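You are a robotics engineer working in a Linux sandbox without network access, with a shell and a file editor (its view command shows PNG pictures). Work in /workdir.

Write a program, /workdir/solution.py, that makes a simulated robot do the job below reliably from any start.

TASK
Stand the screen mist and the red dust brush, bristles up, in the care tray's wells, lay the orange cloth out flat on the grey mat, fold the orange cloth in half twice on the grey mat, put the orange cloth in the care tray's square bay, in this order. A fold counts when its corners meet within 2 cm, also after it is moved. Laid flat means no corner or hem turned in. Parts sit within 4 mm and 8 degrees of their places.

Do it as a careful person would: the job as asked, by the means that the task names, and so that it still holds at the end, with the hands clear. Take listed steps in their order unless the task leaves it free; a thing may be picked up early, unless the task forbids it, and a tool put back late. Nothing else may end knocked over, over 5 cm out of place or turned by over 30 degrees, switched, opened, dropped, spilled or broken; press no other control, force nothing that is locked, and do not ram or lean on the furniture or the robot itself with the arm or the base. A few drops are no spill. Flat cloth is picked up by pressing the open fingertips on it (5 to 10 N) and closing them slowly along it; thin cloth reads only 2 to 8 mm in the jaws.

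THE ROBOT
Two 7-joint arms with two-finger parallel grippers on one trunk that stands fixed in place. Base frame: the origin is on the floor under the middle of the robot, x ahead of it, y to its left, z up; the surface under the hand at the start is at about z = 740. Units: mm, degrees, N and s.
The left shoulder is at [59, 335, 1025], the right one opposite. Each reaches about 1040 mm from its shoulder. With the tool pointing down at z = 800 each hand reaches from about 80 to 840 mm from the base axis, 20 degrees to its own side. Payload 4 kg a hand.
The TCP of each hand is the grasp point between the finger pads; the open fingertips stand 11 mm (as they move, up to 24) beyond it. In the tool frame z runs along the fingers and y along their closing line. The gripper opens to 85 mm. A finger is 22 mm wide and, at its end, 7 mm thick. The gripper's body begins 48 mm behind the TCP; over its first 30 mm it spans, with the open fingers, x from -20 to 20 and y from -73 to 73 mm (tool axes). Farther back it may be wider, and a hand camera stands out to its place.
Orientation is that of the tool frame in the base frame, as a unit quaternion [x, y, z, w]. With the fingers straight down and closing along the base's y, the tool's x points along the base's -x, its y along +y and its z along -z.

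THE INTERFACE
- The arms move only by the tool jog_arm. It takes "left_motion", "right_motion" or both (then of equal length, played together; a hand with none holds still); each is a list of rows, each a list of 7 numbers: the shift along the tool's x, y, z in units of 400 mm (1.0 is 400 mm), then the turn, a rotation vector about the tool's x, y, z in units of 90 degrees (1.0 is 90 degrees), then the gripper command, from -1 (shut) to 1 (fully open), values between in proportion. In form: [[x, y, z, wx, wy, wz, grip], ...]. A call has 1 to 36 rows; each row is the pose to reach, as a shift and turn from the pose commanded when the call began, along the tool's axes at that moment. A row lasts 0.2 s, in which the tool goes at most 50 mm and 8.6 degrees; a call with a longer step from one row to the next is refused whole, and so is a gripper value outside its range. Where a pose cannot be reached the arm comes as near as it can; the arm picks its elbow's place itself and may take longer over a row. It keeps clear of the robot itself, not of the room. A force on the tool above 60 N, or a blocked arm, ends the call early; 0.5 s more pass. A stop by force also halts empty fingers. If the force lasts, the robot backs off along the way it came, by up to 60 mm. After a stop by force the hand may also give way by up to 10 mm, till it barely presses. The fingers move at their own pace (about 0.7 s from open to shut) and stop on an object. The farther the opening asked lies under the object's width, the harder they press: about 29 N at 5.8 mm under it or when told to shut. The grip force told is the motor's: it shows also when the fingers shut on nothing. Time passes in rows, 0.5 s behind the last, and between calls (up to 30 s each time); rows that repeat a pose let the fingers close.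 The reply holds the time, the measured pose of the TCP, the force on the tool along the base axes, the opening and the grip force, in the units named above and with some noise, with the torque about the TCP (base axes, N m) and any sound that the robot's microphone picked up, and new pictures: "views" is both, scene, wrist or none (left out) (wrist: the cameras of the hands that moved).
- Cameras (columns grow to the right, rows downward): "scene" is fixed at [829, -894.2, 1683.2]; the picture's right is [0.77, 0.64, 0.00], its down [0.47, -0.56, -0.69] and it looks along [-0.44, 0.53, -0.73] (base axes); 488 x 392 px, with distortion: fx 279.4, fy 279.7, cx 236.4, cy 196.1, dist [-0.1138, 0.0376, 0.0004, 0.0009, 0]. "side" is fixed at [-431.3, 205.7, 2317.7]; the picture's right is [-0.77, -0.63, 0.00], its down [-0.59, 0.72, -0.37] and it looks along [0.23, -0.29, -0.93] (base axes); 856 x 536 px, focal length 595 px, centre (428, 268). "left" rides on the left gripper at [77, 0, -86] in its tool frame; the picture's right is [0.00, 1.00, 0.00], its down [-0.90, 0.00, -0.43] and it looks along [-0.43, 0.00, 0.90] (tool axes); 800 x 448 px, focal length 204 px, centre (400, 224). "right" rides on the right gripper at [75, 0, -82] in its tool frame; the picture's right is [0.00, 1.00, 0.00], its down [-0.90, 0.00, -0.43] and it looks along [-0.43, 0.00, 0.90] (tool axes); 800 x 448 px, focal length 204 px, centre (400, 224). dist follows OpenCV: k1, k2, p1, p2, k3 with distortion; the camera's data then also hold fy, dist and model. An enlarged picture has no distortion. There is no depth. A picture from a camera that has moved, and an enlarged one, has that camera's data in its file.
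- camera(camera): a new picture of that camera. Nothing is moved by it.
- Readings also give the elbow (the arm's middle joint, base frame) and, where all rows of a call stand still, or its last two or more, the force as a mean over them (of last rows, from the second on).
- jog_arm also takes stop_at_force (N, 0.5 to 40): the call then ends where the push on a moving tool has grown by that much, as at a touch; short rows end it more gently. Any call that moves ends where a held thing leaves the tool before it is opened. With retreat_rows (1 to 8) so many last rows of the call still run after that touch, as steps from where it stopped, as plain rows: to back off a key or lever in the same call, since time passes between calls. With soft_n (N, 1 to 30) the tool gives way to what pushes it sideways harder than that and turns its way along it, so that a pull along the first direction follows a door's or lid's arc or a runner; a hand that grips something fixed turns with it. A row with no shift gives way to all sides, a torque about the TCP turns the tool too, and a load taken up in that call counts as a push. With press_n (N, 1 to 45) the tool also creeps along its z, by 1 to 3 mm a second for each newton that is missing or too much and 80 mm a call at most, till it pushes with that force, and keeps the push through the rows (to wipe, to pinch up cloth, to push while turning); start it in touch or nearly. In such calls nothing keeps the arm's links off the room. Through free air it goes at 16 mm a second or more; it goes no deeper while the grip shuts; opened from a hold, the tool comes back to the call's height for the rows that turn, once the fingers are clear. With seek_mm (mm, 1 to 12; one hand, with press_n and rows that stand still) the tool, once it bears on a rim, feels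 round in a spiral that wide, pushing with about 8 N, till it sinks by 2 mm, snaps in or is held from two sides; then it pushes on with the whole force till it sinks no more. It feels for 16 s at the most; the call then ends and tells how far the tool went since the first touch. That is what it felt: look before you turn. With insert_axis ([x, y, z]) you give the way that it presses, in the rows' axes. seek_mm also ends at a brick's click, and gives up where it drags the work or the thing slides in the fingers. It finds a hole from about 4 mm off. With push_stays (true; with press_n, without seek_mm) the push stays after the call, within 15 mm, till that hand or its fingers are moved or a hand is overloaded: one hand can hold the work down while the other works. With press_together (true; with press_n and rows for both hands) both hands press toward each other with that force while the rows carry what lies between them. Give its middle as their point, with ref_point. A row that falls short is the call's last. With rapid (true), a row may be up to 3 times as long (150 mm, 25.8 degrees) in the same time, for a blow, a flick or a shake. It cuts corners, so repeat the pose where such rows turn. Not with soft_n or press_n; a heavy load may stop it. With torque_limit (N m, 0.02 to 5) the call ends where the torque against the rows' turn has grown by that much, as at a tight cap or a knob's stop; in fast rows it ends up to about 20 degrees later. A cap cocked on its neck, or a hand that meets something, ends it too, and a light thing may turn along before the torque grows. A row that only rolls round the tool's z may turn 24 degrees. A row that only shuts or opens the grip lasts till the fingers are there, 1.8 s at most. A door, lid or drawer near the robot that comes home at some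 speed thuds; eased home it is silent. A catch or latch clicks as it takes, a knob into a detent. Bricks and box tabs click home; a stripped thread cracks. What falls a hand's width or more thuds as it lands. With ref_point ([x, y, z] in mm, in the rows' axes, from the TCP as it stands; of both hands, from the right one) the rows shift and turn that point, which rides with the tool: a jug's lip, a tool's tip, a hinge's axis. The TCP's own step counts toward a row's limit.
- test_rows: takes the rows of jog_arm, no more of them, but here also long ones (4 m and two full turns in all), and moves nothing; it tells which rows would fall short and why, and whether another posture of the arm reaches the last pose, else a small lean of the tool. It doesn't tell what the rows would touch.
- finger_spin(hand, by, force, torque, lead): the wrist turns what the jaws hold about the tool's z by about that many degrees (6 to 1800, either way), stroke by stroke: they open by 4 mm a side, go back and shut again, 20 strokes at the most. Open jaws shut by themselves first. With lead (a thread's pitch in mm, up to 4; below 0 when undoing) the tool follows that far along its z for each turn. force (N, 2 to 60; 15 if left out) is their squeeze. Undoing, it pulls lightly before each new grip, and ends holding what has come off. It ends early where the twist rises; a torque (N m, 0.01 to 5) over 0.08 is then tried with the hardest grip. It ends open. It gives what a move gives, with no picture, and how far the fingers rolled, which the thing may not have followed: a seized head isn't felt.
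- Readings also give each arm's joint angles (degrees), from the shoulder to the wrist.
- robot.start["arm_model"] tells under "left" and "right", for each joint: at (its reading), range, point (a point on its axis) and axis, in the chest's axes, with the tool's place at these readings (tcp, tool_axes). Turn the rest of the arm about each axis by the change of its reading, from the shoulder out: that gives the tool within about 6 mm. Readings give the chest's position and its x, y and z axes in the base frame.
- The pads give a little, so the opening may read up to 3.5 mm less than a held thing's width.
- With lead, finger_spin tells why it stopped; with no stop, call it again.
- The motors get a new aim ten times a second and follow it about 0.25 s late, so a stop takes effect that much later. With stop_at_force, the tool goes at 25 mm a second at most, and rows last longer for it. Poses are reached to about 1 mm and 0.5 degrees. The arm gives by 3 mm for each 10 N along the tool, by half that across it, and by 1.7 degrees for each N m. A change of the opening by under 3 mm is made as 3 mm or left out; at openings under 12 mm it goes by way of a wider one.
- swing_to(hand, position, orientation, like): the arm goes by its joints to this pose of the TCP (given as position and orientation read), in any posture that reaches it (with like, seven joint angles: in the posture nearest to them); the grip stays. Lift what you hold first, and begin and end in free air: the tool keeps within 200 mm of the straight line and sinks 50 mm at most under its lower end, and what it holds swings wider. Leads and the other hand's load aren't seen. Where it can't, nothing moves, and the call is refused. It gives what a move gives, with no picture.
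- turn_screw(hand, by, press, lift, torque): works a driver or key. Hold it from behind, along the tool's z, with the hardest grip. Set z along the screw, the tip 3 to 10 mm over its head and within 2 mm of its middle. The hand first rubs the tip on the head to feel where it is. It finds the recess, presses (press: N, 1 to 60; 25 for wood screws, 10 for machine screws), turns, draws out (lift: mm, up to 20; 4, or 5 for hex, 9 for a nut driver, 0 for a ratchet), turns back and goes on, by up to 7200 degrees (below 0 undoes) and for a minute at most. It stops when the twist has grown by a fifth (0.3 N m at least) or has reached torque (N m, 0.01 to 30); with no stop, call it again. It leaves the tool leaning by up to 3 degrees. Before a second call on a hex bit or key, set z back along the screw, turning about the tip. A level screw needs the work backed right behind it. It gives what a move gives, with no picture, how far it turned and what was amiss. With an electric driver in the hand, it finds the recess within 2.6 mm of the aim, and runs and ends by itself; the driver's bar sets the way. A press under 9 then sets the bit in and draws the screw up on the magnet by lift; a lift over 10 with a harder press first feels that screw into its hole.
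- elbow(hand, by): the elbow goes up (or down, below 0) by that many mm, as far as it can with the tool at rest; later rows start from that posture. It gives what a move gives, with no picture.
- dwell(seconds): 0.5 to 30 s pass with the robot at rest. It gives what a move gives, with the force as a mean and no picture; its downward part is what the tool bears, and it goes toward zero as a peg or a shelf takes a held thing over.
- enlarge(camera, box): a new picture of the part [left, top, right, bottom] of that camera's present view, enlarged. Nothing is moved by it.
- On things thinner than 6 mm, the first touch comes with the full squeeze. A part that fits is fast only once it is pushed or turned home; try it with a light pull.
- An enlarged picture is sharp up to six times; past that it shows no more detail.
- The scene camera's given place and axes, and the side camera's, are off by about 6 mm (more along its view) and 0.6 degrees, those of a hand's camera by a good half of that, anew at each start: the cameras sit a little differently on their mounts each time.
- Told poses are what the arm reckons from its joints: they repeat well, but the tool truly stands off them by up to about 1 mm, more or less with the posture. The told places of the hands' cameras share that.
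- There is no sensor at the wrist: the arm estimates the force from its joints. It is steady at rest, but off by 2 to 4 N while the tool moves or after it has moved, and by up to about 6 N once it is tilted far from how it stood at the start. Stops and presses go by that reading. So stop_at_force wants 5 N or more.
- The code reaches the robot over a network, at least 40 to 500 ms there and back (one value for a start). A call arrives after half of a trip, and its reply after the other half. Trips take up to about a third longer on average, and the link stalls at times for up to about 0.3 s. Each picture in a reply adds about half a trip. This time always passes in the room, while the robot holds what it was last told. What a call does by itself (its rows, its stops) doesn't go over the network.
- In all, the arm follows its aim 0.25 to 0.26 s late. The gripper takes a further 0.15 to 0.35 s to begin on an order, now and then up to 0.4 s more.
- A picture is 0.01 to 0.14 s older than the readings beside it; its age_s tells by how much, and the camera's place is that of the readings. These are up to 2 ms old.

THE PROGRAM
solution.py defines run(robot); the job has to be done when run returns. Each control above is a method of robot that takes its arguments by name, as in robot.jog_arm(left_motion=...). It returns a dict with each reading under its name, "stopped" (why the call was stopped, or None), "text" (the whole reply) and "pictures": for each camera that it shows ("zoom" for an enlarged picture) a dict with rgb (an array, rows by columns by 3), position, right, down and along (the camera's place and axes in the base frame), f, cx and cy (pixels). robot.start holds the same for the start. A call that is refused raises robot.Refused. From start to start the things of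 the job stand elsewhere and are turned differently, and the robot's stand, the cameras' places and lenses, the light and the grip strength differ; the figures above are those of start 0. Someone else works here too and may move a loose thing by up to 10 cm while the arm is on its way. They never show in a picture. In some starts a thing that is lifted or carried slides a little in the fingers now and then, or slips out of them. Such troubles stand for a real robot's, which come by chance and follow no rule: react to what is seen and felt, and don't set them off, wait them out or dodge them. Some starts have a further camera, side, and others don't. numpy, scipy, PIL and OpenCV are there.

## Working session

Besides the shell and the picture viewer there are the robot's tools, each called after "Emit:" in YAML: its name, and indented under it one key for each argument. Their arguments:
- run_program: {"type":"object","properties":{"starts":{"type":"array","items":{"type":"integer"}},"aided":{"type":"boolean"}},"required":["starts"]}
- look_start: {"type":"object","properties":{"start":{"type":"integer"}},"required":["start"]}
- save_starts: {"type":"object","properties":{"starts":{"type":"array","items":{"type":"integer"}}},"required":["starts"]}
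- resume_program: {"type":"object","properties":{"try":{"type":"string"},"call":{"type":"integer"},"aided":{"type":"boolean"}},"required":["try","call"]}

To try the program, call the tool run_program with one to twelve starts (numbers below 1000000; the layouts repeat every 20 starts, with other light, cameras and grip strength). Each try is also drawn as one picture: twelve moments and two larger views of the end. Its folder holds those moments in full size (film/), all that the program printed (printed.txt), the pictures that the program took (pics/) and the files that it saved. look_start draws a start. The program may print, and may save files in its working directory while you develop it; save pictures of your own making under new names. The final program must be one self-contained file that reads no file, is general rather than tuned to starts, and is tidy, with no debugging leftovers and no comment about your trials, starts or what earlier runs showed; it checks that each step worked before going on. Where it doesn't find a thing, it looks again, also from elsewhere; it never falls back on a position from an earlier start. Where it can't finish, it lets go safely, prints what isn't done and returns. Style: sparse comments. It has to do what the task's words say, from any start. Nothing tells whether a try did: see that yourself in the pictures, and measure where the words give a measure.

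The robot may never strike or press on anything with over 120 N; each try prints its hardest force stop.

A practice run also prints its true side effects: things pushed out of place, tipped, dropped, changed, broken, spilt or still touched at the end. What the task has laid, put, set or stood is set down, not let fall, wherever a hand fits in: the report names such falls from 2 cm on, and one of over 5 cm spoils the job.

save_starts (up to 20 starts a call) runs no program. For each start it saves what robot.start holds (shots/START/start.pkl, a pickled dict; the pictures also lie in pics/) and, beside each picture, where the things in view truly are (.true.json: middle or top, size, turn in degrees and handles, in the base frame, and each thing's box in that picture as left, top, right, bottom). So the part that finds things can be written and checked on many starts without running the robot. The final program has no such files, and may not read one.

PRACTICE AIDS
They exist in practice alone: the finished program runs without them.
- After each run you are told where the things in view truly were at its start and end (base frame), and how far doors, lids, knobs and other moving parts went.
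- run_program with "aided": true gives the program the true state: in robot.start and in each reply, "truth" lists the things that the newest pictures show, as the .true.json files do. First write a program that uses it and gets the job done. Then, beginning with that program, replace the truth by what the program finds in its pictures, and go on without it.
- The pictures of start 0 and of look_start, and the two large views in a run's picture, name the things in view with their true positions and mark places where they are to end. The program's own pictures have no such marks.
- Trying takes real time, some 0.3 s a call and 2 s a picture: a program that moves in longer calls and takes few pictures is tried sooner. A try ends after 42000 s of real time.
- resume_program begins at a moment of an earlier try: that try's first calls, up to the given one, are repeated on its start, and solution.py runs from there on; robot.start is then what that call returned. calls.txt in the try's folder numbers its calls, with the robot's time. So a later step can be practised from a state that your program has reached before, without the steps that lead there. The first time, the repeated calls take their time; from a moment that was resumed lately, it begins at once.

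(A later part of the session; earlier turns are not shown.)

Emit:
run_program:
  starts: [120,121,122,123,125,127,128,130,134,135,137,139]
  aided: true

```text
start 120: the program ran to its end; ended at 633 s after 311 calls; force stops 0; side effects: none; picture: runs/084_start120/film.png
truly, at the start (base frame, mm): screen mist middle [516.0, 294.0, 785.0], turned -87.0 degrees; red dust brush middle [508.0, 224.0, 768.0], turned 44.0 degrees; orange cloth middle [555.0, -303.0, 762.0], its own corners [[553.0, -313.0, 741.0], [534.0, -404.0, 741.0], [555.0, -283.0, 808.0], [616.0, -231.0, 741.0]], 27% lying open; grey mat top [668.0, -45.0, 740.0], turned -90.0 degrees; care tray's square bay top [657.0, 265.0, 744.0], turned -90.0 degrees; care tray middle [688.0, 265.0, 755.0], turned -90.0 degrees
truly, at the end (base frame, mm): screen mist middle [787.0, 324.0, 789.0], turned -87.0 degrees; red dust brush middle [787.0, 208.0, 772.0], turned 44.0 degrees; orange cloth middle [652.0, -45.0, 742.0], its own corners [[793.0, 105.0, 741.0], [801.0, -189.0, 741.0], [506.0, -191.0, 742.0], [496.0, 98.0, 742.0]], 97% lying open; grey mat top [668.0, -45.0, 740.0], turned -90.0 degrees; care tray's square bay top [657.0, 265.0, 744.0], turned -90.0 degrees; care tray middle [688.0, 265.0, 755.0], turned -90.0 degrees

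start 121: the program ran to its end; ended at 627 s after 323 calls; force stops 0; side effects: none; picture: runs/084_start121/film.png
truly, at the start (base frame, mm): screen mist middle [346.0, 287.0, 785.0], turned -65.0 degrees; red dust brush middle [365.0, 223.0, 768.0], turned 102.0 degrees; orange cloth middle [401.0, -264.0, 764.0], its own corners [[405.0, -269.0, 740.0], [388.0, -363.0, 741.0], [408.0, -234.0, 778.0], [436.0, -171.0, 741.0]], 23% lying open; grey mat top [518.0, 5.0, 740.0], turned -90.0 degrees; care tray's square bay top [507.0, 315.0, 744.0], turned -90.0 degrees; white charging lead middle [617.0, -360.0, 742.0]; care tray middle [538.0, 315.0, 755.0], turned -90.0 degrees; small flat plug middle [716.0, -334.0, 744.0], turned -90.0 degrees; wide plug middle [717.0, -386.0, 744.0], turned -90.0 degrees; black charging lead middle [617.0, -484.0, 742.0]; round pin plug middle [720.0, -458.0, 744.0], turned -90.0 degrees
truly, at the end (base frame, mm): screen mist middle [636.0, 373.0, 789.0], turned -59.0 degrees; red dust brush middle [637.0, 256.0, 772.0], turned 102.0 degrees; orange cloth middle [507.0, 7.0, 742.0], its own corners [[366.0, -146.0, 741.0], [357.0, 153.0, 741.0], [656.0, 151.0, 741.0], [647.0, -131.0, 741.0]], 98% lying open; grey mat top [518.0, 5.0, 740.0], turned -90.0 degrees; care tray's square bay top [507.0, 315.0, 744.0], turned -90.0 degrees; care tray middle [538.0, 315.0, 755.0], turned -90.0 degrees; white charging lead middle [617.0, -360.0, 742.0]; small flat plug middle [716.0, -334.0, 744.0], turned -90.0 degrees; black charging lead middle [617.0, -484.0, 742.0]; wide plug middle [717.0, -386.0, 744.0], turned -90.0 degrees

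start 122: the program ran to its end; ended at 575 s after 308 calls; force stops 0; side effects: none; picture: runs/084_start122/film.png
truly, at the start (base frame, mm): screen mist middle [349.0, 353.0, 785.0], turned 64.0 degrees; red dust brush middle [340.0, 220.0, 768.0], turned -126.0 degrees; orange cloth middle [447.0, -240.0, 758.0], its own corners [[448.0, -248.0, 741.0], [458.0, -343.0, 741.0], [440.0, -263.0, 787.0], [493.0, -160.0, 741.0]], 26% lying open; grey mat top [518.0, 5.0, 740.0], turned -90.0 degrees; care tray's square bay top [507.0, 315.0, 744.0], turned -90.0 degrees; care tray middle [538.0, 315.0, 755.0], turned -90.0 degrees; white charging lead middle [617.0, -360.0, 742.0]; small flat plug middle [716.0, -334.0, 744.0], turned -90.0 degrees; wide plug middle [717.0, -386.0, 744.0], turned -90.0 degrees; black charging lead middle [618.0, -484.0, 742.0]
truly, at the end (base frame, mm): screen mist middle [637.0, 373.0, 789.0], turned 64.0 degrees; red dust brush middle [637.0, 258.0, 772.0], turned -126.0 degrees; orange cloth middle [507.0, 297.0, 748.0], its own corners [[455.0, 220.0, 767.0], [453.0, 231.0, 764.0], [453.0, 219.0, 754.0], [458.0, 219.0, 766.0]], 26% lying open; grey mat top [518.0, 5.0, 740.0], turned -90.0 degrees; care tray's square bay top [507.0, 315.0, 744.0], turned -90.0 degrees; care tray middle [538.0, 315.0, 755.0], turned -90.0 degrees; white charging lead middle [617.0, -360.0, 742.0]; small flat plug middle [716.0, -334.0, 744.0], turned -90.0 degrees; black charging lead middle [618.0, -484.0, 742.0]; wide plug middle [717.0, -386.0, 744.0], turned -90.0 degrees

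start 123: the program ran to its end; ended at 632 s after 277 calls; force stops 0; side effects: none; picture: runs/084_start123/film.png
truly, at the start (base frame, mm): screen mist middle [472.0, 238.0, 785.0], turned -90.0 degrees; red dust brush middle [448.0, 188.0, 768.0], turned 5.0 degrees; orange cloth middle [508.0, -368.0, 767.0], its own corners [[520.0, -379.0, 741.0], [492.0, -467.0, 741.0], [503.0, -344.0, 788.0], [572.0, -273.0, 741.0]], 22% lying open; grey mat top [618.0, -95.0, 740.0], turned -90.0 degrees; care tray's square bay top [607.0, 215.0, 744.0], turned -90.0 degrees; care tray middle [638.0, 215.0, 755.0], turned -90.0 degrees; white charging lead middle [717.0, -460.0, 742.0]
truly, at the end (base frame, mm): screen mist middle [737.0, 273.0, 789.0], turned -101.0 degrees; red dust brush middle [737.0, 157.0, 772.0], turned 4.0 degrees; orange cloth middle [619.0, -89.0, 742.0], its own corners [[472.0, -238.0, 741.0], [473.0, 41.0, 745.0], [761.0, 62.0, 741.0], [761.0, -228.0, 759.0]], 95% lying open; grey mat top [618.0, -95.0, 740.0], turned -90.0 degrees; care tray's square bay top [607.0, 215.0, 744.0], turned -90.0 degrees; care tray middle [638.0, 215.0, 755.0], turned -90.0 degrees

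start 125: the program ran to its end; ended at 518 s after 275 calls; force stops 0; side effects: none; picture: runs/084_start125/film.png
truly, at the start (base frame, mm): screen mist middle [437.0, 275.0, 785.0], turned -89.0 degrees; red dust brush middle [459.0, 194.0, 768.0], turned -158.0 degrees; orange cloth middle [517.0, -360.0, 763.0], its own corners [[518.0, -371.0, 740.0], [524.0, -463.0, 741.0], [520.0, -332.0, 779.0], [542.0, -256.0, 741.0]], 23% lying open; grey mat top [618.0, -45.0, 740.0], turned -90.0 degrees; care tray's square bay top [607.0, 265.0, 744.0], turned -90.0 degrees; care tray middle [638.0, 265.0, 755.0], turned -90.0 degrees; white charging lead middle [717.0, -410.0, 742.0]
truly, at the end (base frame, mm): screen mist middle [730.0, 324.0, 789.0], turned -153.0 degrees; red dust brush middle [731.0, 208.0, 772.0], turned -158.0 degrees; orange cloth middle [606.0, 255.0, 746.0], its own corners [[548.0, 180.0, 753.0], [553.0, 176.0, 755.0], [551.0, 174.0, 745.0], [546.0, 176.0, 745.0]], 27% lying open; grey mat top [618.0, -45.0, 740.0], turned -90.0 degrees; care tray's square bay top [601.0, 265.0, 744.0], turned -89.0 degrees; care tray middle [632.0, 265.0, 755.0], turned -89.0 degrees; white charging lead middle [717.0, -410.0, 742.0]

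start 127: the program ran to its end; ended at 631 s after 339 calls; force stops 0; side effects: none; picture: runs/084_start127/film.png
truly, at the start (base frame, mm): screen mist middle [444.0, 254.0, 785.0], turned 36.0 degrees; red dust brush middle [468.0, 188.0, 768.0], turned 24.0 degrees; orange cloth middle [524.0, -261.0, 758.0], its own corners [[550.0, -269.0, 749.0], [546.0, -350.0, 741.0], [525.0, -241.0, 768.0], [588.0, -169.0, 741.0]], 29% lying open; grey mat top [618.0, -45.0, 740.0], turned -90.0 degrees; care tray's square bay top [607.0, 265.0, 744.0], turned -90.0 degrees; care tray middle [638.0, 265.0, 755.0], turned -90.0 degrees
truly, at the end (base frame, mm): screen mist middle [737.0, 323.0, 789.0], turned 36.0 degrees; red dust brush middle [737.0, 208.0, 772.0], turned 24.0 degrees; orange cloth middle [614.0, -55.0, 741.0], its own corners [[755.0, -210.0, 741.0], [458.0, -197.0, 741.0], [474.0, 98.0, 741.0], [717.0, 32.0, 743.0]], 100% lying open; grey mat top [618.0, -45.0, 740.0], turned -90.0 degrees; care tray's square bay top [607.0, 265.0, 744.0], turned -90.0 degrees; care tray middle [638.0, 265.0, 755.0], turned -90.0 degrees; white charging lead middle [717.0, -410.0, 742.0]

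start 128: the program ran to its end; ended at 644 s after 311 calls; force stops 0; side effects: none; picture: runs/084_start128/film.png
truly, at the start (base frame, mm): screen mist middle [463.0, 374.0, 785.0], turned 45.0 degrees; red dust brush middle [435.0, 273.0, 768.0], turned -87.0 degrees; orange cloth middle [512.0, -223.0, 764.0], its own corners [[523.0, -224.0, 741.0], [524.0, -322.0, 741.0], [491.0, -205.0, 803.0], [553.0, -112.0, 745.0]], 24% lying open; grey mat top [618.0, 55.0, 740.0], turned -90.0 degrees; care tray's square bay top [607.0, 365.0, 744.0], turned -90.0 degrees; care tray middle [638.0, 365.0, 755.0], turned -90.0 degrees; white charging lead middle [717.0, -310.0, 742.0]; small flat plug middle [816.0, -284.0, 744.0], turned -90.0 degrees; black charging lead middle [717.0, -434.0, 742.0]
truly, at the end (base frame, mm): screen mist middle [736.0, 424.0, 789.0], turned 45.0 degrees; red dust brush middle [736.0, 307.0, 772.0], turned -87.0 degrees; orange cloth middle [593.0, -62.0, 753.0], its own corners [[562.0, -16.0, 741.0], [596.0, -176.0, 741.0], [663.0, -63.0, 741.0], [622.0, 83.0, 749.0]], 36% lying open; grey mat top [618.0, 55.0, 740.0], turned -90.0 degrees; care tray's square bay top [607.0, 365.0, 744.0], turned -90.0 degrees; care tray middle [638.0, 365.0, 755.0], turned -90.0 degrees; white charging lead middle [717.0, -310.0, 742.0]; black charging lead middle [717.0, -434.0, 742.0]

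start 130: the program ran to its end; ended at 631 s after 328 calls; force stops 0; side effects: none; picture: runs/084_start130/film.png
truly, at the start (base frame, mm): screen mist middle [451.0, 442.0, 785.0], turned -98.0 degrees; red dust brush middle [473.0, 342.0, 768.0], turned -94.0 degrees; orange cloth middle [499.0, -146.0, 760.0], its own corners [[501.0, -141.0, 741.0], [475.0, -230.0, 741.0], [453.0, -176.0, 778.0], [569.0, -111.0, 743.0]], 24% lying open; grey mat top [618.0, 105.0, 740.0], turned -90.0 degrees; care tray's square bay top [607.0, 415.0, 744.0], turned -90.0 degrees; care tray middle [638.0, 415.0, 755.0], turned -90.0 degrees
truly, at the end (base frame, mm): screen mist middle [737.0, 473.0, 789.0], turned -99.0 degrees; red dust brush middle [737.0, 357.0, 772.0], turned -95.0 degrees; orange cloth middle [615.0, 107.0, 741.0], its own corners [[492.0, -51.0, 741.0], [759.0, -18.0, 750.0], [749.0, 267.0, 744.0], [454.0, 238.0, 741.0]], 99% lying open; grey mat top [618.0, 105.0, 740.0], turned -90.0 degrees; care tray's square bay top [607.0, 415.0, 744.0], turned -90.0 degrees; care tray middle [638.0, 415.0, 755.0], turned -90.0 degrees; white charging lead middle [717.0, -260.0, 742.0]; black charging lead middle [717.0, -384.0, 742.0]

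start 134: the program ran to its end; ended at 356 s after 160 calls; force stops 0; side effects: none; picture: runs/084_start134/film.png
truly, at the start (base frame, mm): screen mist middle [552.0, 349.0, 785.0], turned 26.0 degrees; red dust brush middle [557.0, 263.0, 768.0], turned 119.0 degrees; orange cloth middle [627.0, -288.0, 766.0], its own corners [[625.0, -288.0, 741.0], [608.0, -380.0, 741.0], [676.0, -292.0, 782.0], [683.0, -174.0, 741.0]], 22% lying open; grey mat top [718.0, 5.0, 740.0], turned -90.0 degrees; care tray's square bay top [707.0, 315.0, 744.0], turned -90.0 degrees; care tray middle [738.0, 315.0, 755.0], turned -90.0 degrees
truly, at the end (base frame, mm): screen mist middle [837.0, 374.0, 789.0], turned 26.0 degrees; red dust brush middle [557.0, 263.0, 768.0], turned 119.0 degrees; orange cloth middle [627.0, -288.0, 766.0], its own corners [[625.0, -288.0, 741.0], [608.0, -380.0, 741.0], [676.0, -292.0, 782.0], [683.0, -174.0, 741.0]], 22% lying open; grey mat top [718.0, 5.0, 740.0], turned -90.0 degrees; care tray's square bay top [707.0, 315.0, 744.0], turned -90.0 degrees; care tray middle [738.0, 315.0, 755.0], turned -90.0 degrees

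start 135: the program ran to its end; ended at 626 s after 325 calls; force stops 0; side effects: none; picture: runs/084_start135/film.png
truly, at the start (base frame, mm): screen mist middle [563.0, 328.0, 785.0], turned -83.0 degrees; red dust brush middle [538.0, 272.0, 768.0], turned 161.0 degrees; orange cloth middle [634.0, -302.0, 761.0], its own corners [[642.0, -305.0, 741.0], [629.0, -404.0, 741.0], [652.0, -307.0, 798.0], [674.0, -178.0, 744.0]], 25% lying open; grey mat top [718.0, 5.0, 740.0], turned -90.0 degrees; care tray's square bay top [707.0, 315.0, 744.0], turned -90.0 degrees; care tray middle [738.0, 315.0, 755.0], turned -90.0 degrees; white charging lead middle [817.0, -360.0, 742.0]
truly, at the end (base frame, mm): screen mist middle [837.0, 373.0, 789.0], turned -82.0 degrees; red dust brush middle [836.0, 257.0, 772.0], turned 161.0 degrees; orange cloth middle [693.0, 3.0, 741.0], its own corners [[547.0, 150.0, 747.0], [842.0, 146.0, 741.0], [840.0, -146.0, 743.0], [543.0, -143.0, 742.0]], 100% lying open; grey mat top [718.0, 5.0, 740.0], turned -90.0 degrees; care tray's square bay top [707.0, 315.0, 744.0], turned -90.0 degrees; care tray middle [738.0, 315.0, 755.0], turned -90.0 degrees

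start 137: the program ran to its end; ended at 548 s after 303 calls; force stops 0; side effects: none; picture: runs/084_start137/film.png
truly, at the start (base frame, mm): screen mist middle [454.0, 283.0, 785.0], turned 21.0 degrees; red dust brush middle [447.0, 167.0, 768.0], turned -13.0 degrees; orange cloth middle [520.0, -311.0, 763.0], its own corners [[538.0, -302.0, 741.0], [512.0, -399.0, 741.0], [531.0, -289.0, 786.0], [580.0, -239.0, 741.0]], 23% lying open; grey mat top [618.0, -45.0, 740.0], turned -90.0 degrees; care tray's square bay top [607.0, 265.0, 744.0], turned -90.0 degrees; care tray middle [638.0, 265.0, 755.0], turned -90.0 degrees; white charging lead middle [717.0, -410.0, 742.0]
truly, at the end (base frame, mm): screen mist middle [737.0, 323.0, 789.0], turned 21.0 degrees; red dust brush middle [737.0, 207.0, 772.0], turned -2.0 degrees; orange cloth middle [615.0, 250.0, 747.0], its own corners [[562.0, 169.0, 754.0], [559.0, 169.0, 754.0], [567.0, 174.0, 757.0], [568.0, 169.0, 758.0]], 26% lying open; grey mat top [618.0, -45.0, 740.0], turned -90.0 degrees; care tray's square bay top [607.0, 265.0, 744.0], turned -90.0 degrees; care tray middle [638.0, 265.0, 755.0], turned -90.0 degrees; white charging lead middle [717.0, -410.0, 742.0]

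start 139: the program ran to its end; ended at 614 s after 327 calls; force stops 0; side effects: none; picture: runs/084_start139/film.png
truly, at the start (base frame, mm): screen mist middle [419.0, 437.0, 785.0], turned -11.0 degrees; red dust brush middle [418.0, 357.0, 768.0], turned -87.0 degrees; orange cloth middle [439.0, -175.0, 767.0], its own corners [[459.0, -199.0, 741.0], [444.0, -273.0, 741.0], [441.0, -148.0, 787.0], [489.0, -86.0, 741.0]], 22% lying open; grey mat top [568.0, 105.0, 740.0], turned -90.0 degrees; care tray's square bay top [557.0, 415.0, 744.0], turned -90.0 degrees; care tray middle [588.0, 415.0, 755.0], turned -90.0 degrees
truly, at the end (base frame, mm): screen mist middle [686.0, 474.0, 789.0], turned -11.0 degrees; red dust brush middle [687.0, 357.0, 772.0], turned -86.0 degrees; orange cloth middle [541.0, 413.0, 747.0], its own corners [[466.0, 350.0, 745.0], [470.0, 349.0, 745.0], [466.0, 352.0, 753.0], [467.0, 350.0, 753.0]], 26% lying open; grey mat top [568.0, 105.0, 740.0], turned -90.0 degrees; care tray's square bay top [557.0, 415.0, 744.0], turned -90.0 degrees; care tray middle [588.0, 415.0, 755.0], turned -90.0 degrees; white charging lead middle [667.0, -260.0, 742.0]; black charging lead middle [667.0, -384.0, 742.0]; small flat plug middle [766.0, -234.0, 744.0], turned -90.0 degrees; wide plug middle [767.0, -286.0, 744.0], turned -90.0 degrees
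```

```bash
cd /workdir; python3 tmp/f2.py 084 2>&1 | cut -c1-230; grep -H "^BAY\|^CHECK.*spread [0-9][0-9]\? \|ALL DONE\|Not done\|CRASH" runs/084_*/log.txt | sed 's/runs.084_start//; s/.log.txt//' | cut -c1-170
```

```text
084_start122 [-5, -7] w1.9 w5.7 grip off l 0 r -0 before f [-4  2] n [ 0 -1]
     hang [[1,-2,22],[18,4,28],[-18,0,32],[-2,-2,22]] sp36  down [[2,-3,3],[-3,4,13],[-4,-3,1],[4,1,2]] sp13  free [[2,-3,2],[-2,3,13],[-3,-1,1],[4,2,1]] sp13
084_start123 [-14, -7] w2.0 w2.4 grip off l 5 r 1 before f [ -5 -11] n [-3 -2]
     hang [[2,10,20],[25,0,38],[-14,-6,17],[-13,-6,30]] sp44  down [[6,3,3],[-1,-5,7],[4,0,1],[-10,2,1]] sp16  free [[6,3,3],[-1,-4,7],[4,-1,1],[-9,1,1]] sp15
084_start125 [-5, -7] w1.9 w2.5 grip off l 2 r 3 before f [-2  3] n [-1  1]
     hang [[16,3,31],[6,5,25],[-19,-1,34],[-4,-6,27]] sp35  down [[2,-1,10],[4,0,10],[-9,1,1],[2,0,1]] sp15  free [[2,-2,9],[5,0,9],[-8,1,1],[2,0,1]] sp15
084_start137 [-5, -7] w1.9 w3.5 grip off l 0 r 1 before f [0 1] n [-1  1]
     hang [[4,1,20],[16,5,30],[-7,-1,24],[-13,-4,29]] sp30  down [[5,-1,2],[0,0,8],[-1,1,1],[-5,-1,1]] sp10  free [[4,1,2],[0,3,8],[-2,0,1],[-2,-3,1]] sp9
084_start139 [-14, -7] w4.5 w1.6 grip off l 5 r 1 before f [6 0] n [-6  2]
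     hang [[12,-5,18],[10,7,16],[-13,8,19],[-10,-11,24]] sp28  down [[-2,-8,5],[4,4,5],[-2,10,1],[-2,-6,1]] sp17  free [[0,-7,4],[4,4,5],[-2,10,1],[-2,-6,1]] sp17
120:Not done: cap
121:Not done: cap
122:CHECK True [3.  0.3] 13.6 pairs [5, 12] spread 13 [[2, -3, -2], [-2, 3, 9], [-3, -1, -3], [4, 2, -3]]
122:BAY True [-1.8  4.8] 17.7 [4, -16] 12 out 6.0 spread 15 [[-50, -97, 23], [-52, -86, 20], [-52, -98, 10], [-47, -98, 22]]
122:ALL DONE 572
123:CHECK False [ 4.7 -1.9] 22.1 pairs [4, 11] spread 15 [[6, 3, 0], [4, -1, -2], [-9, 1, -2], [-1, -4, 4]]
123:Not done: cap
125:CHECK True [5.  2.9] 13.2 pairs [3, 10] spread 15 [[2, -2, 4], [5, 0, 4], [2, 0, -4], [-8, 1, -4]]
125:BAY True [-0.1  1.6] 10.1 [10, -5] 9 out -1.7 spread 12 [[-52, -84, 9], [-47, -88, 11], [-49, -90, 1], [-54, -88, 1]]
125:ALL DONE 514
127:Not done: cap
128:Not done: cap
130:Not done: cap
134:Not done: the red dust brush was not found
135:Not done: cap
137:CHECK True [3.9 1.3] 14.8 pairs [3, 8] spread 9 [[-2, 0, -2], [-2, -3, -2], [0, 3, 5], [4, 1, -1]]
137:BAY True [4.7 1.9] 11.4 [14, -12] 12 out 6.0 spread 9 [[-43, -95, 10], [-46, -95, 10], [-38, -90, 13], [-37, -95, 14]]
137:ALL DONE 544
139:CHECK True [6.6 1.3] 10.5 pairs [3, 8] spread 17 [[-2, -6, -2], [-2, 10, -2], [4, 4, 2], [0, -7, 1]]
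139:BAY True [0.3 0.5] 13.3 [-13, 2] -5 out -2.0 spread 9 [[-90, -66, 1], [-86, -67, 1], [-90, -64, 9], [-89, -66, 9]]
139:ALL DONE 610
```

```bash
cd /workdir; cat story.py | head -40; python3 story.py 084 2>&1 | sed 's/LAY_AWAY/LA/g; s/\[turn_over \]//g; s/\[open_up \]//g; s/SMOOTH/S/g; s/\.[0-9]*>/>/g' | cut -c1-1500
```

```text
import sys,re,glob
run=sys.argv[1]
for d in sorted(glob.glob(f'runs/{run}_start*'),key=lambda f:int(f.split('start')[1])):
    if len(sys.argv)>2 and d.split('start')[1] not in sys.argv[2:]: continue
    out=[];pend=[];n=0
    for l in open(d+'/log.txt'):
        l=l.strip()
        m=re.match(r'#(\d+)',l)
        if m: n=m[1]
        if l.startswith('VAR'): out.append(l)
        elif l.startswith('PINCH'): w=l.split(); pend.append(w[1][0]+str(int(float(l.split('span')[1].split()[0]))))
        elif l.startswith('>> pinch'): out.append('/'.join(pend)+('+' if 'True' in l else '-')+f'@{n}'); pend=[]
        elif l.startswith('>>'):
            w=l.split()
            if w[1] in('trail','lay_away','recover','smooth'): out.append(w[1].upper())
            elif w[1]=='stretch': out.append('<'+w[2]+'>')
            elif w[-1]!='None': out.append(f'[{w[1]} {w[-1][0] if len(w)>2 else ""}]')
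        elif '!!' in l: out.append('!'+n+'('+re.sub(r'.*\(row \d+: ','',l.split('!!')[1])[:22]+')')
        elif 'STOP' in l and 'held thing' not in l and 'stretch' not in l: out.append('STOP'+n)
        elif not m and re.match('(?!TRAY|LOCATED|AT GRIP|SEATED)[A-Z]{3}',l): out.append(l.split(' box')[0].replace('OPEN ','o')[:60])
    print(d.split('start')[1]+':',' '.join(out))
120: VAR [-5, -7] STOP30 SHORT 0.0 MIST DONE STOP49 SHORT -0.2 BRUSH DONE o23/27 r51+@62 TRAIL o33/34 l51+@71 <284> LA o59/61 r51+@83 <282> LA   o81/85 l51/r51+@96 <280> WAY -1 o94/97 o98/100 o98/100 S [spread ] l46/r46+@128 [fold_once T] o49/52 CHECK True [-0.2  0.4] 4.0 pairs [1, 2] spread 299 <140> [left_behind 0] [fold_again F] o39/43 CHECK False [-33.5   0.4] 16.5 pairs [1, 24] spread 266 o39/43 l51/r51+@166 <290> LA o60/61 r51+@178 <324> LA  o44/46 l51/r51+@191 <215> LA o72/73  o73/76 l51/r51+@208 <269> LA o80/81  o82/85 l51/r51+@225 <270> LA o77/78  o78/82 l51/r51+@242 <282> WAY -1 o96/99 [spread ] l60/r60+@261 [fold_once T] o47/51 CHECK False [39.3 -0. ] 44.7 pairs [46, 73] spread 341 o47/51 l51/r51+@276 <288> LA o58/60  o58/60 l51/r51+@293 <274> WAY -1 o93/98
121: VAR [-5, -7] STOP30 SHORT 0.7 MIST DONE STOP49 SHORT -0.2 BRUSH DONE o20/23 r51+@62 TRAIL o41/42 l51+@71 <290> LA o43/44 r51-@85 o40/41 r66+@92 <204> LA   o32/38 l51/r51+@105 <298> LA o23/25  o24/27 r51+@123 TRAIL o24/28 l51+@132 <225> LA o38/42 r51+@144 <247> LA   o23/26 r51+@158 TRAIL o38/40 l51+@167 <354> LA o46/48 r51+@179 <254> LA   o63/66 l51/r51+@192 <277> LA o70/72  o71/73 l51/r51-@211 o65/67 l66/r66+@219 <266> LA o70/70  o71/73 l51/r51-@238 o63/65 l66/r66+@246 <263> WAY -1 o78/81 o83/88 o86/90 S o87/91 o88/92 S l51/r51+@291 <271> WAY 1 o91/96 o92/96 o93/98 S
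122: VAR [-5, -7] STOP30 SHORT -0.3 MIST DONE STOP49 SHORT -0.3 BRUSH DONE o23/26 r51+@62 TRAIL o38/40 l51+@71 <273> LA o50/52 r51+@83 <260> LA   o62/66 l51/r51-@98 o53/56 l66/r66+@106 <227> LA o49/52 r51+@118 <285> LA  o35/37 l51/r51+@131 <243> LA o61/62  o63/66 l51/r51+@148 <252> WAY -1 o78/83 o82/86 o81/86 S o81/86 o81/86 S l51/r51+@193 <288> WAY 1 o93/97 o94/98 o94/97 S l51/r51+@224 <277> WAY -1 o94/96 o98/100 o98/100 S [spread ] l46/r46+@256 [fold_once T] o49/51 CHECK True [ 1.  -0.2] 5.0 pairs [10, 8] spread 299 <144> [left_behind 0] [fold_again T] o24/27 CHECK True [3.  0.3] 13.6 pairs [5, 12] spread 13 [[2, -3, - [stow T] BAY True [-1.8  4.8] 17.7 [4, -16] 12 out 6.0 spread 15 [[-5 ALL DONE 572
123: VAR [-14, -7] STOP30 SHORT 0.3 MIST DONE STOP49 SHORT -0.3 BRUSH DONE o18/22 r51+@62 TRAIL o39/41 l51+@71 <213> LA o45/48   o46/49 l51/r51+@88 <275> WAY -1 o64/68 l51/r51+@105 <268> WAY -1 o67/71 l51/r51-@124 o61/65 l66/r66+@132 <248> !140(joint 4 at its end (1 ) WAY 1 o77/81 o89/94 o95/100 S [spread ] l46/r46+@164 [fold_once T] o47/51 CHECK True [ 1.2 -1.1] 7.4 pairs [12, 3] spread 302 <150> [left_behind 0] [fold_again T] UNWIND right [-38.4, 44.6, -92.2, 83.5, -129.1, -90.8, 131.6 o23/25 CHECK False [ 4.7 -1.9] 22.1 pairs [4, 11] spread 15 [[6, 3, o23/25 r51+@209 TRAIL o26/27 l51+@218 <259> LA o58/61   o58/62 l51/r51+@235 <245> LA o69/72  o70/74 l51/r51+@252 <277> WAY -1 o84/88 o90/93
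125: VAR [-5, -7] STOP30 SHORT 22.2 GRASP [737, 321, 798] [-23, 0, 0] room 6.6 girth 38 stands F SHORT -7.1 STOP67 SHORT 0.1 MIST DONE STOP86 SHORT -0.1 BRUSH DONE o20/23 r51+@99 TRAIL o33/34 l51+@108 <222> LA o25/28   o27/30 r51+@126 TRAIL o25/28 l51+@135 <285> LA o53/56 r51+@147 <270> LA   o63/66 l51/r51+@160 <268> LA o82/85  o82/86 l51/r51+@177 <276> WAY -1 o88/92 o93/98 o94/98 S o98/100 o98/100 S [spread ] l46/r46+@223 [fold_once T] o49/51 CHECK True [ 2.  -0.6] 4.8 pairs [3, 2] spread 299 <150> [left_behind 0] [fold_again T] o25/26 CHECK True [5.  2.9] 13.2 pairs [3, 10] spread 15 [[2, -2, 4 [stow T] BAY True [-0.1  1.6] 10.1 [10, -5] 9 out -1.7 spread 12 [[-5 ALL DONE 514
127: VAR [-14, -7] STOP30 SHORT -0.2 MIST DONE STOP49 SHORT -0.3 BRUSH DONE o27/28 r51+@62 TRAIL o29/31 l51+@71 <207> LA o55/56 r51+@83 <269> LA   o73/76 l51/r51+@96 <277> WAY -1 o88/90 o91/94 o90/95 S o95/97 o94/97 S l51/r51+@141 <281> WAY -1 o93/96 o96/99 o96/100 S o96/100 o96/100 S l51/r51+@186 <280> WAY -1 o91/95 o96/100 o96/100 S o96/100 o95/100 S l51/r51+@231 <281> WAY -1 o91/93 o96/100 o96/100 S o96/100 o95/98 S l51/r51+@276 <281> WAY -1 o93/97 o96/100 o95/100 S o96/100 o95/100 S l51/r51+@321 <283> WAY -1 o91/94
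128: VAR [-14, -7] STOP30 SHORT 0.3 MIST DONE STOP49 SHORT 0.1 BRUSH DONE o21/24 r51+@62 TRAIL o31/33 l51+@71 <251> LA o36/38 r51+@83 <243> LA   o52/55 l51/r51+@96 <236> LA o30/34  o32/36 l51/r51+@113 <241> LA o25/27  o26/30 r51+@131 TRAIL o29/31 l51+@140 <263> LA o55/57   o55/57 l51/r51+@157 <214> LA o43/45 !165(the arm would meet the) r51-@166 o42/45 !169(the arm would meet the) r66-@170  o42/46 l51/r51+@180 <305> LA o34/35 r51+@192 <269> LA  o49/53 l51/r51+@205 <292> LA o40/43 r51+@217 <258> LA  o60/64 l51/r51+@230 <275> WAY -1 o90/94 o92/97 o94/100 S [spread ] l46/r46+@263 [fold_once T] o45/50 CHECK True [ 2.4 -3.8] 17.0 pairs [10, 5] spread 302 <143> [left_behind 0] [fold_again F] o35/40 CHECK False [-60.1  -3.8] 9.3 pairs [10, 10] spread 231 o35/40 r51+@302 TRAIL RECOVER
130: VAR [-14, -7] STOP30 SHORT -0.3 MIST DONE STOP49 SHORT -0.2 BRUSH DONE o19/24 r51+@62 TRAIL o29/31  o30/33 l51/r51+@76 <294> LA o31/34 r51-@90 o32/35 r66+@97 <223> LA  o26/30 r51+@111 TRAIL o24/27 l51+@120 <285> LA o30/33 r51+@132 <221> LA   o62/66 l51/r51+@145 <274> LA o79/81  o80/84 l51/r51+@162 <268> LA o66/68  o66/70 l51/r51+@179 <279> WAY -1 o75/81 l51/r51+@196 <278> LA o78/81  o79/83 l51/r51+@213 <280> WAY -1 o89/94 o95/100 o96/99 S o97/100 o97/100 S l51/r51+@258 <276> WAY -1 o94/99 o96/100 o96/100 S o97/100 o97/100 S l51/r51-@305 o88/94 o89/94 o92/97 S
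134: VAR [-5, -7] STOP30 SHORT 0.0 MIST DONE !70(the arm would meet the) GRASP [643, -273, 850] [55, 0, 0] room 246.8 girth 23.6 stan !74(the arm would meet the) !75(the arm would meet the) !148(the arm would meet the) !150(the arm would meet the)
135: VAR [-14, -7] STOP30 SHORT 0.1 MIST DONE STOP49 SHORT -0.1 BRUSH DONE o22/25 r51+@62 TRAIL o50/51 l51+@71 <279> LA o51/52 r51+@83 <246> LA   o62/66 l51/r51+@96 <274> LA o79/80  o83/86 l51/r51+@113 <286> LA o80/83  o81/85 l51/r51+@130 <280> WAY -1 o96/100 [spread ] l46/r46+@148 [fold_once T] o48/51 CHECK True [0.6 2.2] 9.1 pairs [5, 1] spread 298 <152> [left_behind 0] [fold_again F] o37/40 CHECK False [-60.3   2.1] 7.7 pairs [11, 14] spread 235 o37/40 l51/r51+@186 <182> LA o33/37 r51+@198 <239> LA  o53/56 l51/r51+@211 <260> WAY -1 o84/87 o91/94 o92/96 S o91/95 o94/97 S l51/r51+@256 <280> LA o77/79  o79/81 l51/r51+@273 <281> WAY -1 o95/99 o98/100 o99/100 S [spread ] l60/r60-@309 [fold_once F] o84/88 o90/93
137: VAR [-5, -7] STOP30 SHORT -0.1 MIST DONE STOP61 SHORT -0.1 BRUSH DONE o22/23 r51+@74 TRAIL o24/24  o23/26 r51+@89 TRAIL o21/23  o23/26 r51+@104 TRAIL o30/31 l51+@113 <261> LA o35/37   o36/39 l51/r51+@130 <235> LA o79/81  o81/85 l51/r51-@149 o68/72 l66/r66+@157 <227> WAY -1 o70/74 l51/r51+@174 <278> WAY 1 o88/90 o90/92 o92/97 S o93/97 o95/100 S l51/r51+@219 <277> WAY -1 o90/93 o95/98 o95/99 S [spread ] l46/r46+@251 [fold_once T] o47/50 CHECK True [-0.9  3.7] 9.9 pairs [2, 2] spread 298 <148> [left_behind 0] [fold_again T] o24/26 CHECK True [3.9 1.3] 14.8 pairs [3, 8] spread 9 [[-2, 0, -2] [stow T] BAY True [4.7 1.9] 11.4 [14, -12] 12 out 6.0 spread 9 [[-43, ALL DONE 544
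139: VAR [-14, -7] STOP30 SHORT -0.4 MIST DONE STOP49 SHORT -0.3 BRUSH DONE o19/22 r51+@62 TRAIL o39/41 l51-@73 o36/38 l66+@80 <252> RECOVER o32/35 l51/r51+@96 <265> LA o73/74  o75/78 l51/r51+@113 <278> LA o83/84  o83/86 l51/r51+@130 RECOVER o20/24 r51+@146 TRAIL o36/37 l51+@155 <196> LA o52/56   o54/56 l51/r51+@172 <244> LA o68/69 !180(the arm would meet the) r51-@181 o68/69 !184(the arm would meet the) r66-@185  o68/70 l51/r51+@195 <267> LA o74/76  o76/78 l51/r51+@212 <277> LA o77/79  o77/80 l51/r51+@229 <281> WAY -1 o91/94 o93/97 o94/98 S o97/100 o98/100 S [spread ] l46/r46+@275 [fold_once T] o49/51 CHECK True [5.1 1. ] 15.3 pairs [6, 6] spread 303 <153> [left_behind 0] [fold_again T] o25/27 CHECK True [6.6 1.3] 10.5 pairs [3, 8] spread 17 [[-2, -6, - [stow T] BAY True [0.3 0.5] 13.3 [-13, 2] -5 out -2.0 spread 9 [[-90, ALL DONE 610
```

```bash
cd /workdir && for s in 120 128 135 122 139; do echo == $s; grep -B9 -m1 "^>> fold_again" runs/084_start$s/log.txt | sed 's/jog_ //; s/ C\[\[.*//' | cut -c1-175 | grep -v "came\|enla"; grep "right_up\|gather<fold_again" runs/084_start$s/log.txt | head -3| sed 's/jog_ //; s/ C\[\[.*//' | cut -c1-175; done; echo; sed -n '/MIST DONE/,$p' runs/084_start134/log.txt | sed 's/jog_ //' | cut -c1-200 | head -50
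```

```text
== 120
#149 296.8s/1981 stretch<fold_again | l [649,22,778] [90,-5,0] w2.4 F[0,-3,0] | r [650,-103,780] [-89,-7,0] w2.4 F[0,2,2]
>> stretch 140.85
#150 298.1s/1997 carry<fold_again | l [650,21,813] [90,-5,0] w2.4 F[0,-2,0] | r [650,-103,815] [-89,-7,0] w2.4 F[0,2,-3]
>> left_behind 0.97
#152 300.0s/2023 unpinch<fold_again | l [650,20,771] [91,-6,0] w2.4 F[1,-2,5] | r [649,-101,768] [-89,-8,0] w2.4 F[0,6,3]
#153 301.5s/2044 unpinch<fold_again | l [650,20,771] [90,-5,0] w2.4 F[1,-2,5] T0.12 r-0.1 | r [650,-101,768] [-89,-7,0] w2.4 F[0,6,4] T-0.32 r0.2
#154 304.6s/2084 unpinch<fold_again | l [651,21,761] [91,-5,0] w51.3 F[1,-1,5] T0.24 r-0.1 | r [650,-103,763] [-90,-7,0] w50.8 F[0,1,3] T-0.14 r0.3
#155 305.8s/2092 unpinch<fold_again | l [650,20,789] [91,-5,0] w50.8 F[-1,-3,-1] | r [649,-102,790] [-90,-7,0] w50.8 F[1,0,0]
>> fold_again False
#146 286.5s/1840 right_up<fold_again | l [650,19,766] [90,-5,0] w9.7 F[1,-2,4] T0.22 r-0.3 | r [653,-102,767] [-90,-8,1] w10.3 F[1,-1,10] T-0.02 r0.5
#147 293.4s/1940 gather<fold_again | l [651,18,766] [90,-5,0] w4.4 F[-1,-1,8] T0.24 r-0.2 | r [652,-101,767] [-89,-8,0] w2.4 F[0,0,7] T-0.22 r0.3
#148 295.2s/1963 gather<fold_again | l [650,21,778] [90,-5,0] w2.4 F[0,0,0] | r [650,-102,780] [-89,-7,0] w2.4 F[1,2,-2]
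== 128
#284 593.4s/5151 stretch<fold_again | l [610,126,780] [92,-14,0] w2.0 F[0,-6,-1] | r [612,-5,782] [-88,-7,0] w2.0 F[1,3,0]
>> stretch 143.58
#285 594.6s/5169 carry<fold_again | l [610,125,815] [92,-14,0] w2.0 F[0,-3,-3] | r [612,-5,818] [-88,-7,0] w2.0 F[0,4,-1]
>> left_behind 0.52
#287 596.6s/5198 unpinch<fold_again | l [612,126,778] [92,-14,0] w2.0 F[-1,-2,12] | r [612,-4,775] [-88,-7,0] w2.4 F[-2,2,7]
#288 598.1s/5216 unpinch<fold_again | l [610,127,778] [92,-14,0] w2.0 F[1,-4,6] T0.44 r-0.2 | r [612,-3,775] [-88,-7,0] w2.4 F[-2,3,5] T-0.20 r0.1
#289 602.2s/5268 unpinch<fold_again | l [610,125,764] [91,-14,0] w51.2 F[1,0,4] T0.33 r0.0 | r [613,-5,762] [-88,-7,0] w51.2 F[0,0,4] T-0.18 r0.1
#290 603.4s/5278 unpinch<fold_again | l [610,125,793] [91,-14,0] w51.2 F[1,-2,-1] | r [612,-5,789] [-88,-7,0] w51.2 F[0,1,0]
>> fold_again False
#281 588.0s/5089 right_up<fold_again | l [613,119,768] [92,-14,0] w10.0 F[1,-1,8] T0.12 r-0.3 | r [613,1,767] [-88,-7,0] w10.0 F[0,0,8] T-0.21 r0.4
#282 590.6s/5116 gather<fold_again | l [613,119,768] [92,-14,-1] w2.0 F[4,-2,6] T0.25 r-0.7 | r [614,1,768] [-88,-7,0] w2.4 F[0,-1,7] T0.01 r0.3
#283 591.9s/5132 gather<fold_again | l [610,120,780] [92,-14,0] w2.0 F[0,-2,-2] | r [612,1,781] [-88,-7,0] w2.0 F[0,0,-1]
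== 135
#169 339.7s/2495 stretch<fold_again | l [698,77,781] [91,-14,0] w2.1 F[2,-4,-2] | r [701,-62,780] [-89,-7,0] w2.9 F[0,4,0]
>> stretch 152.01
#170 340.9s/2511 carry<fold_again | l [698,77,816] [91,-14,0] w2.1 F[1,-2,-1] | r [700,-62,814] [-89,-7,0] w2.9 F[1,3,-1]
>> left_behind 0.64
#172 342.7s/2538 unpinch<fold_again | l [700,78,772] [91,-14,0] w2.5 F[2,0,7] | r [704,-62,777] [-89,-8,0] w2.9 F[0,1,11]
#173 344.1s/2559 unpinch<fold_again | l [699,78,773] [91,-14,0] w2.1 F[2,-2,5] T0.05 r0.2 | r [704,-62,778] [-89,-8,0] w2.9 F[1,2,6] T-0.06 r0.2
#174 346.9s/2591 unpinch<fold_again | l [698,77,763] [91,-14,0] w51.7 F[0,2,4] T-0.06 r0.2 | r [701,-62,764] [-89,-7,0] w51.1 F[-1,0,3] T-0.02 r-0.2
#175 347.9s/2599 unpinch<fold_again | l [698,76,792] [91,-14,0] w51.1 F[2,0,-1] | r [700,-61,790] [-89,-7,0] w50.7 F[0,1,-2]
>> fold_again False
#166 329.7s/2335 right_up<fold_again | l [702,71,767] [92,-14,0] w12.3 F[3,0,7] T-0.22 r-0.4 | r [704,-55,766] [-89,-7,0] w11.6 F[1,0,7] T0.32 r0.5
#167 337.1s/2460 gather<fold_again | l [702,72,767] [91,-14,0] w4.0 F[4,0,7] T0.08 r-0.4 | r [703,-55,766] [-89,-7,0] w2.9 F[2,0,7] T0.01 r0.3
#168 338.3s/2479 gather<fold_again | l [698,71,781] [91,-14,0] w2.1 F[2,-1,-3] | r [701,-55,779] [-89,-7,0] w2.9 F[0,0,-1]
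== 122
#277 521.5s/3929 stretch<fold_again | l [516,73,781] [90,-5,0] w1.9 F[-1,0,-3] | r [517,-56,783] [-90,-7,0] w5.3 F[-1,1,-2]
>> stretch 144.53
#278 522.7s/3941 carry<fold_again | l [516,72,817] [90,-5,0] w1.9 F[-1,0,-3] | r [517,-55,818] [-90,-7,0] w5.3 F[-1,1,-1]
>> left_behind 0.09
#280 524.6s/3970 carry<lay_ridge | l [517,72,898] [90,-5,0] w1.9 F[0,0,-3] | r [517,-54,899] [-90,-7,0] w5.3 F[1,1,-2]
#281 526.7s/3992 carry<lay_down | l [620,-22,921] [90,-5,0] w1.9 F[-1,2,-1] | r [620,-149,921] [-90,-7,0] w5.3 F[-1,1,0]
#282 530.9s/4050 carry<lay_down | l [363,-20,776] [90,-5,-20] w1.9 F[-1,1,-1] | r [365,-148,776] [-90,-7,17] w5.7 F[0,1,0]
#283 534.8s/4076 lay_down<lay_ridge | l [319,-22,836] [90,-5,-20] w39.9 F[-1,1,-1] | r [322,-149,833] [-90,-7,14] w39.9 F[0,1,1]
>> fold_again True
#274 511.8s/3791 right_up<fold_again | l [518,67,766] [91,-6,-1] w11.0 F[-1,1,9] T-0.12 r-0.6 | r [516,-50,766] [-90,-8,0] w10.6 F[-2,-2,6] T-0.23 r-0.1
#275 518.7s/3895 gather<fold_again | l [516,67,766] [90,-5,0] w1.9 F[-5,0,6] T-0.19 r-0.1 | r [517,-50,766] [-90,-7,0] w5.7 F[-3,0,8] T0.02 r-0.2
#276 519.9s/3912 gather<fold_again | l [517,68,782] [90,-5,0] w1.9 F[-2,0,-4] | r [517,-51,783] [-90,-7,0] w5.7 F[-2,-1,-2]
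== 139
#296 560.6s/4280 stretch<fold_again | l [572,179,785] [89,-14,0] w4.5 F[0,1,0] | r [569,39,781] [-91,-8,0] w1.6 F[2,1,0]
>> stretch 153.25
#297 562.0s/4302 carry<fold_again | l [572,179,820] [89,-14,0] w4.5 F[-1,0,1] | r [569,40,816] [-91,-7,0] w1.6 F[2,0,0]
>> left_behind 0.39
#299 563.8s/4334 carry<lay_ridge | l [571,178,901] [89,-14,0] w4.5 F[0,1,1] | r [569,40,901] [-91,-7,0] w1.6 F[0,0,0]
#300 565.9s/4363 carry<lay_down | l [674,86,924] [90,-14,0] w4.5 F[0,1,3] | r [674,-54,923] [-90,-7,0] w1.6 F[0,1,1]
#301 570.0s/4422 carry<lay_down | l [414,85,779] [90,-14,-20] w4.5 F[-2,2,2] | r [415,-52,777] [-90,-7,20] w1.6 F[2,-1,1]
#302 573.8s/4442 lay_down<lay_ridge | l [371,86,836] [90,-14,-20] w40.3 F[-1,2,2] | r [369,-52,835] [-90,-7,20] w40.3 F[0,-1,0]
>> fold_again True
#293 550.9s/4120 right_up<fold_again | l [571,171,767] [89,-14,0] w10.4 F[0,0,6] T0.19 r0.1 | r [570,48,767] [-91,-7,0] w9.9 F[-1,0,7] T0.08 r0.1
#294 557.6s/4237 gather<fold_again | l [572,171,767] [89,-14,0] w4.8 F[0,2,7] T0.17 r-0.0 | r [570,47,767] [-91,-7,0] w5.1 F[0,0,7] T-0.04 r0.3
#295 559.3s/4261 gather<fold_again | l [571,171,784] [89,-14,0] w4.5 F[0,1,2] | r [569,46,781] [-91,-7,0] w1.6 F[2,0,0]

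MIST DONE
#35 66.0s/177 rise<overview | l [863,374,889] [0,20,0] w85.1 F[0,1,2] I[557,263,768] t0
#36 68.1s/182 overview<see_tray | l [660,314,980] [0,15,0] w85.1 F[1,1,1] I[557,263,768] t0
#37 Nones/184 came overview<see_tray I[557,263,768] t0
TRAY [738.3 315.3] -0.0
#38 71.8s/192 close_up<any_pose | l [594,213,870] [0,12,0] w85.1 F[0,1,2] I[557,263,768] t0
#39 Nones/194 enla close_up<any_pose I[557,263,768] t0
#40 73.7s/197 close_up<any_pose | l [595,324,870] [0,12,0] w85.1 F[1,2,-1] I[557,263,768] t0
#41 Nones/198 enla close_up<any_pose I[557,263,768] t0
#42 81.5s/220 rise<overview | l [595,323,890] [0,12,0] w85.1 F[2,0,1] I[557,263,768] t0
#43 83.5s/225 overview<locate | l [709,205,1028] [0,15,0] w85.1 F[0,0,2] I[557,263,768] t0
#44 Nones/227 came overview<locate I[557,263,768] t0
#45 85.9s/232 close_up<any_pose | l [594,207,871] [0,12,0] w85.1 F[2,2,1] I[557,263,768] t0
#46 Nones/233 enla close_up<any_pose I[557,263,768] t0
#47 88.0s/236 close_up<any_pose | l [596,316,870] [0,12,0] w85.1 F[0,0,0] I[557,263,768] t0
#48 Nones/238 enla close_up<any_pose I[557,263,768] t0
#49 98.7s/260 close_up<any_pose | l [674,-272,869] [-2,26,-14] w85.1 F[0,0,-1] I[557,263,768] t0
#50 Nones/262 enla close_up<any_pose I[557,263,768] t0
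#51 100.5s/265 close_up<any_pose | l [674,-162,870] [0,17,-4] w85.1 F[2,-1,0] I[557,263,768] t0
#52 Nones/266 enla close_up<any_pose I[557,263,768] t0
#53 110.0s/289 rise<overview | l [674,-162,891] [0,18,-5] w85.1 F[1,0,1] I[557,263,768] t0
#54 113.7s/296 overview<locate | l [609,406,1030] [0,15,0] w85.1 F[1,2,1] I[557,263,768] t0
#55 Nones/297 came overview<locate I[557,263,768] t0
#56 116.3s/301 close_up<any_pose | l [588,219,870] [0,12,0] w85.1 F[0,2,0] I[557,263,768] t0
#57 Nones/303 enla close_up<any_pose I[557,263,768] t0
#58 118.2s/306 close_up<any_pose | l [589,329,871] [0,12,0] w85.1 F[1,2,0] I[557,263,768] t0
#59 Nones/307 enla close_up<any_pose I[557,263,768] t0
#60 127.5s/332 rise<overview | l [589,330,890] [0,12,0] w85.1 F[2,-1,1] I[557,263,768] t0
#61 129.5s/337 overview<locate | l [740,334,1070] [0,15,0] w85.1 F[2,0,1] I[557,263,768] t0
#62 Nones/338 came overview<locate I[557,263,768] t0
#63 132.2s/343 close_up<any_pose | l [594,214,869] [0,12,0] w85.1 F[0,0,2] I[557,263,768] t0
#64 Nones/345 enla close_up<any_pose I[557,263,768] t0
#65 134.3s/348 close_up<any_pose | l [595,324,871] [0,12,0] w85.1 F[0,1,0] I[557,263,768] t0
#66 Nones/350 enla close_up<any_pose I[557,263,768] t0
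#67 143.2s/375 rise<overview | l [596,324,889] [0,12,0] w85.1 F[0,1,0] I[557,263,768] t0
#68 145.9s/381 overview<locate | l [658,24,1040] [0,15,0] w85.1 F[4,2,1] I[557,263,768] t0
#69 Nones/382 came overview<locate I[557,263,768] t0
#70 148.5s/388 close_up<any_pose | l [652,-253,911] [-3,27,-16] w85.1 F[1,-2,0] I[557,263,768] t0 !! left hand out of reach,approached as far as the arm can: row 7 (row 7: the arm would meet the other
#71 Nones/390 enla close_up<any_pose I[557,263,768] t0
#72 150.3s/392 close_up<any_pose | l [651,-229,869] [-1,21,-9] w85.1 F[1,-1,0] I[557,263,768] t0
#73 Nones/394 enla close_up<any_pose I[557,263,768] t0
LOCATED [ 659.9 -248.8  848.2] 117 0.63
GRASP [643, -273, 850] [55, 0, 0] room 246.8 girth 23.6 stands False
#74 159.7s/416 pick<stand_in_well | l [651,-231,872] [3,20,-8] w29.6 F[0,1,0] I[557,263,768] t0 !! left hand out of reach,approached as far as the arm can: row 1 (row 1: the arm would meet the other a
#75 160.6s/418 pick<stand_in_well | l [651,-231,872] [3,20,-8] w29.6 F[0,1,0] I[557,263,768] t0 !! left hand out of reach,approached as far as the arm can: row 1 (row 1: the arm would meet the other a
#76 161.7s/421 rise<overview | l [650,-232,890] [2,23,-11] w29.6 F[1,-1,2] I[557,263,768] t0
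#77 165.2s/427 overview<see_tray | l [657,316,981] [0,15,0] w85.1 F[-1,0,1] I[557,263,768] t0
#78 Nones/428 came overview<see_tray I[557,263,768] t0
TRAY [738.3 317.1] -0.0
#79 168.6s/436 close_up<any_pose | l [594,214,870] [0,12,0] w85.1 F[1,0,0] I[557,263,768] t0
```

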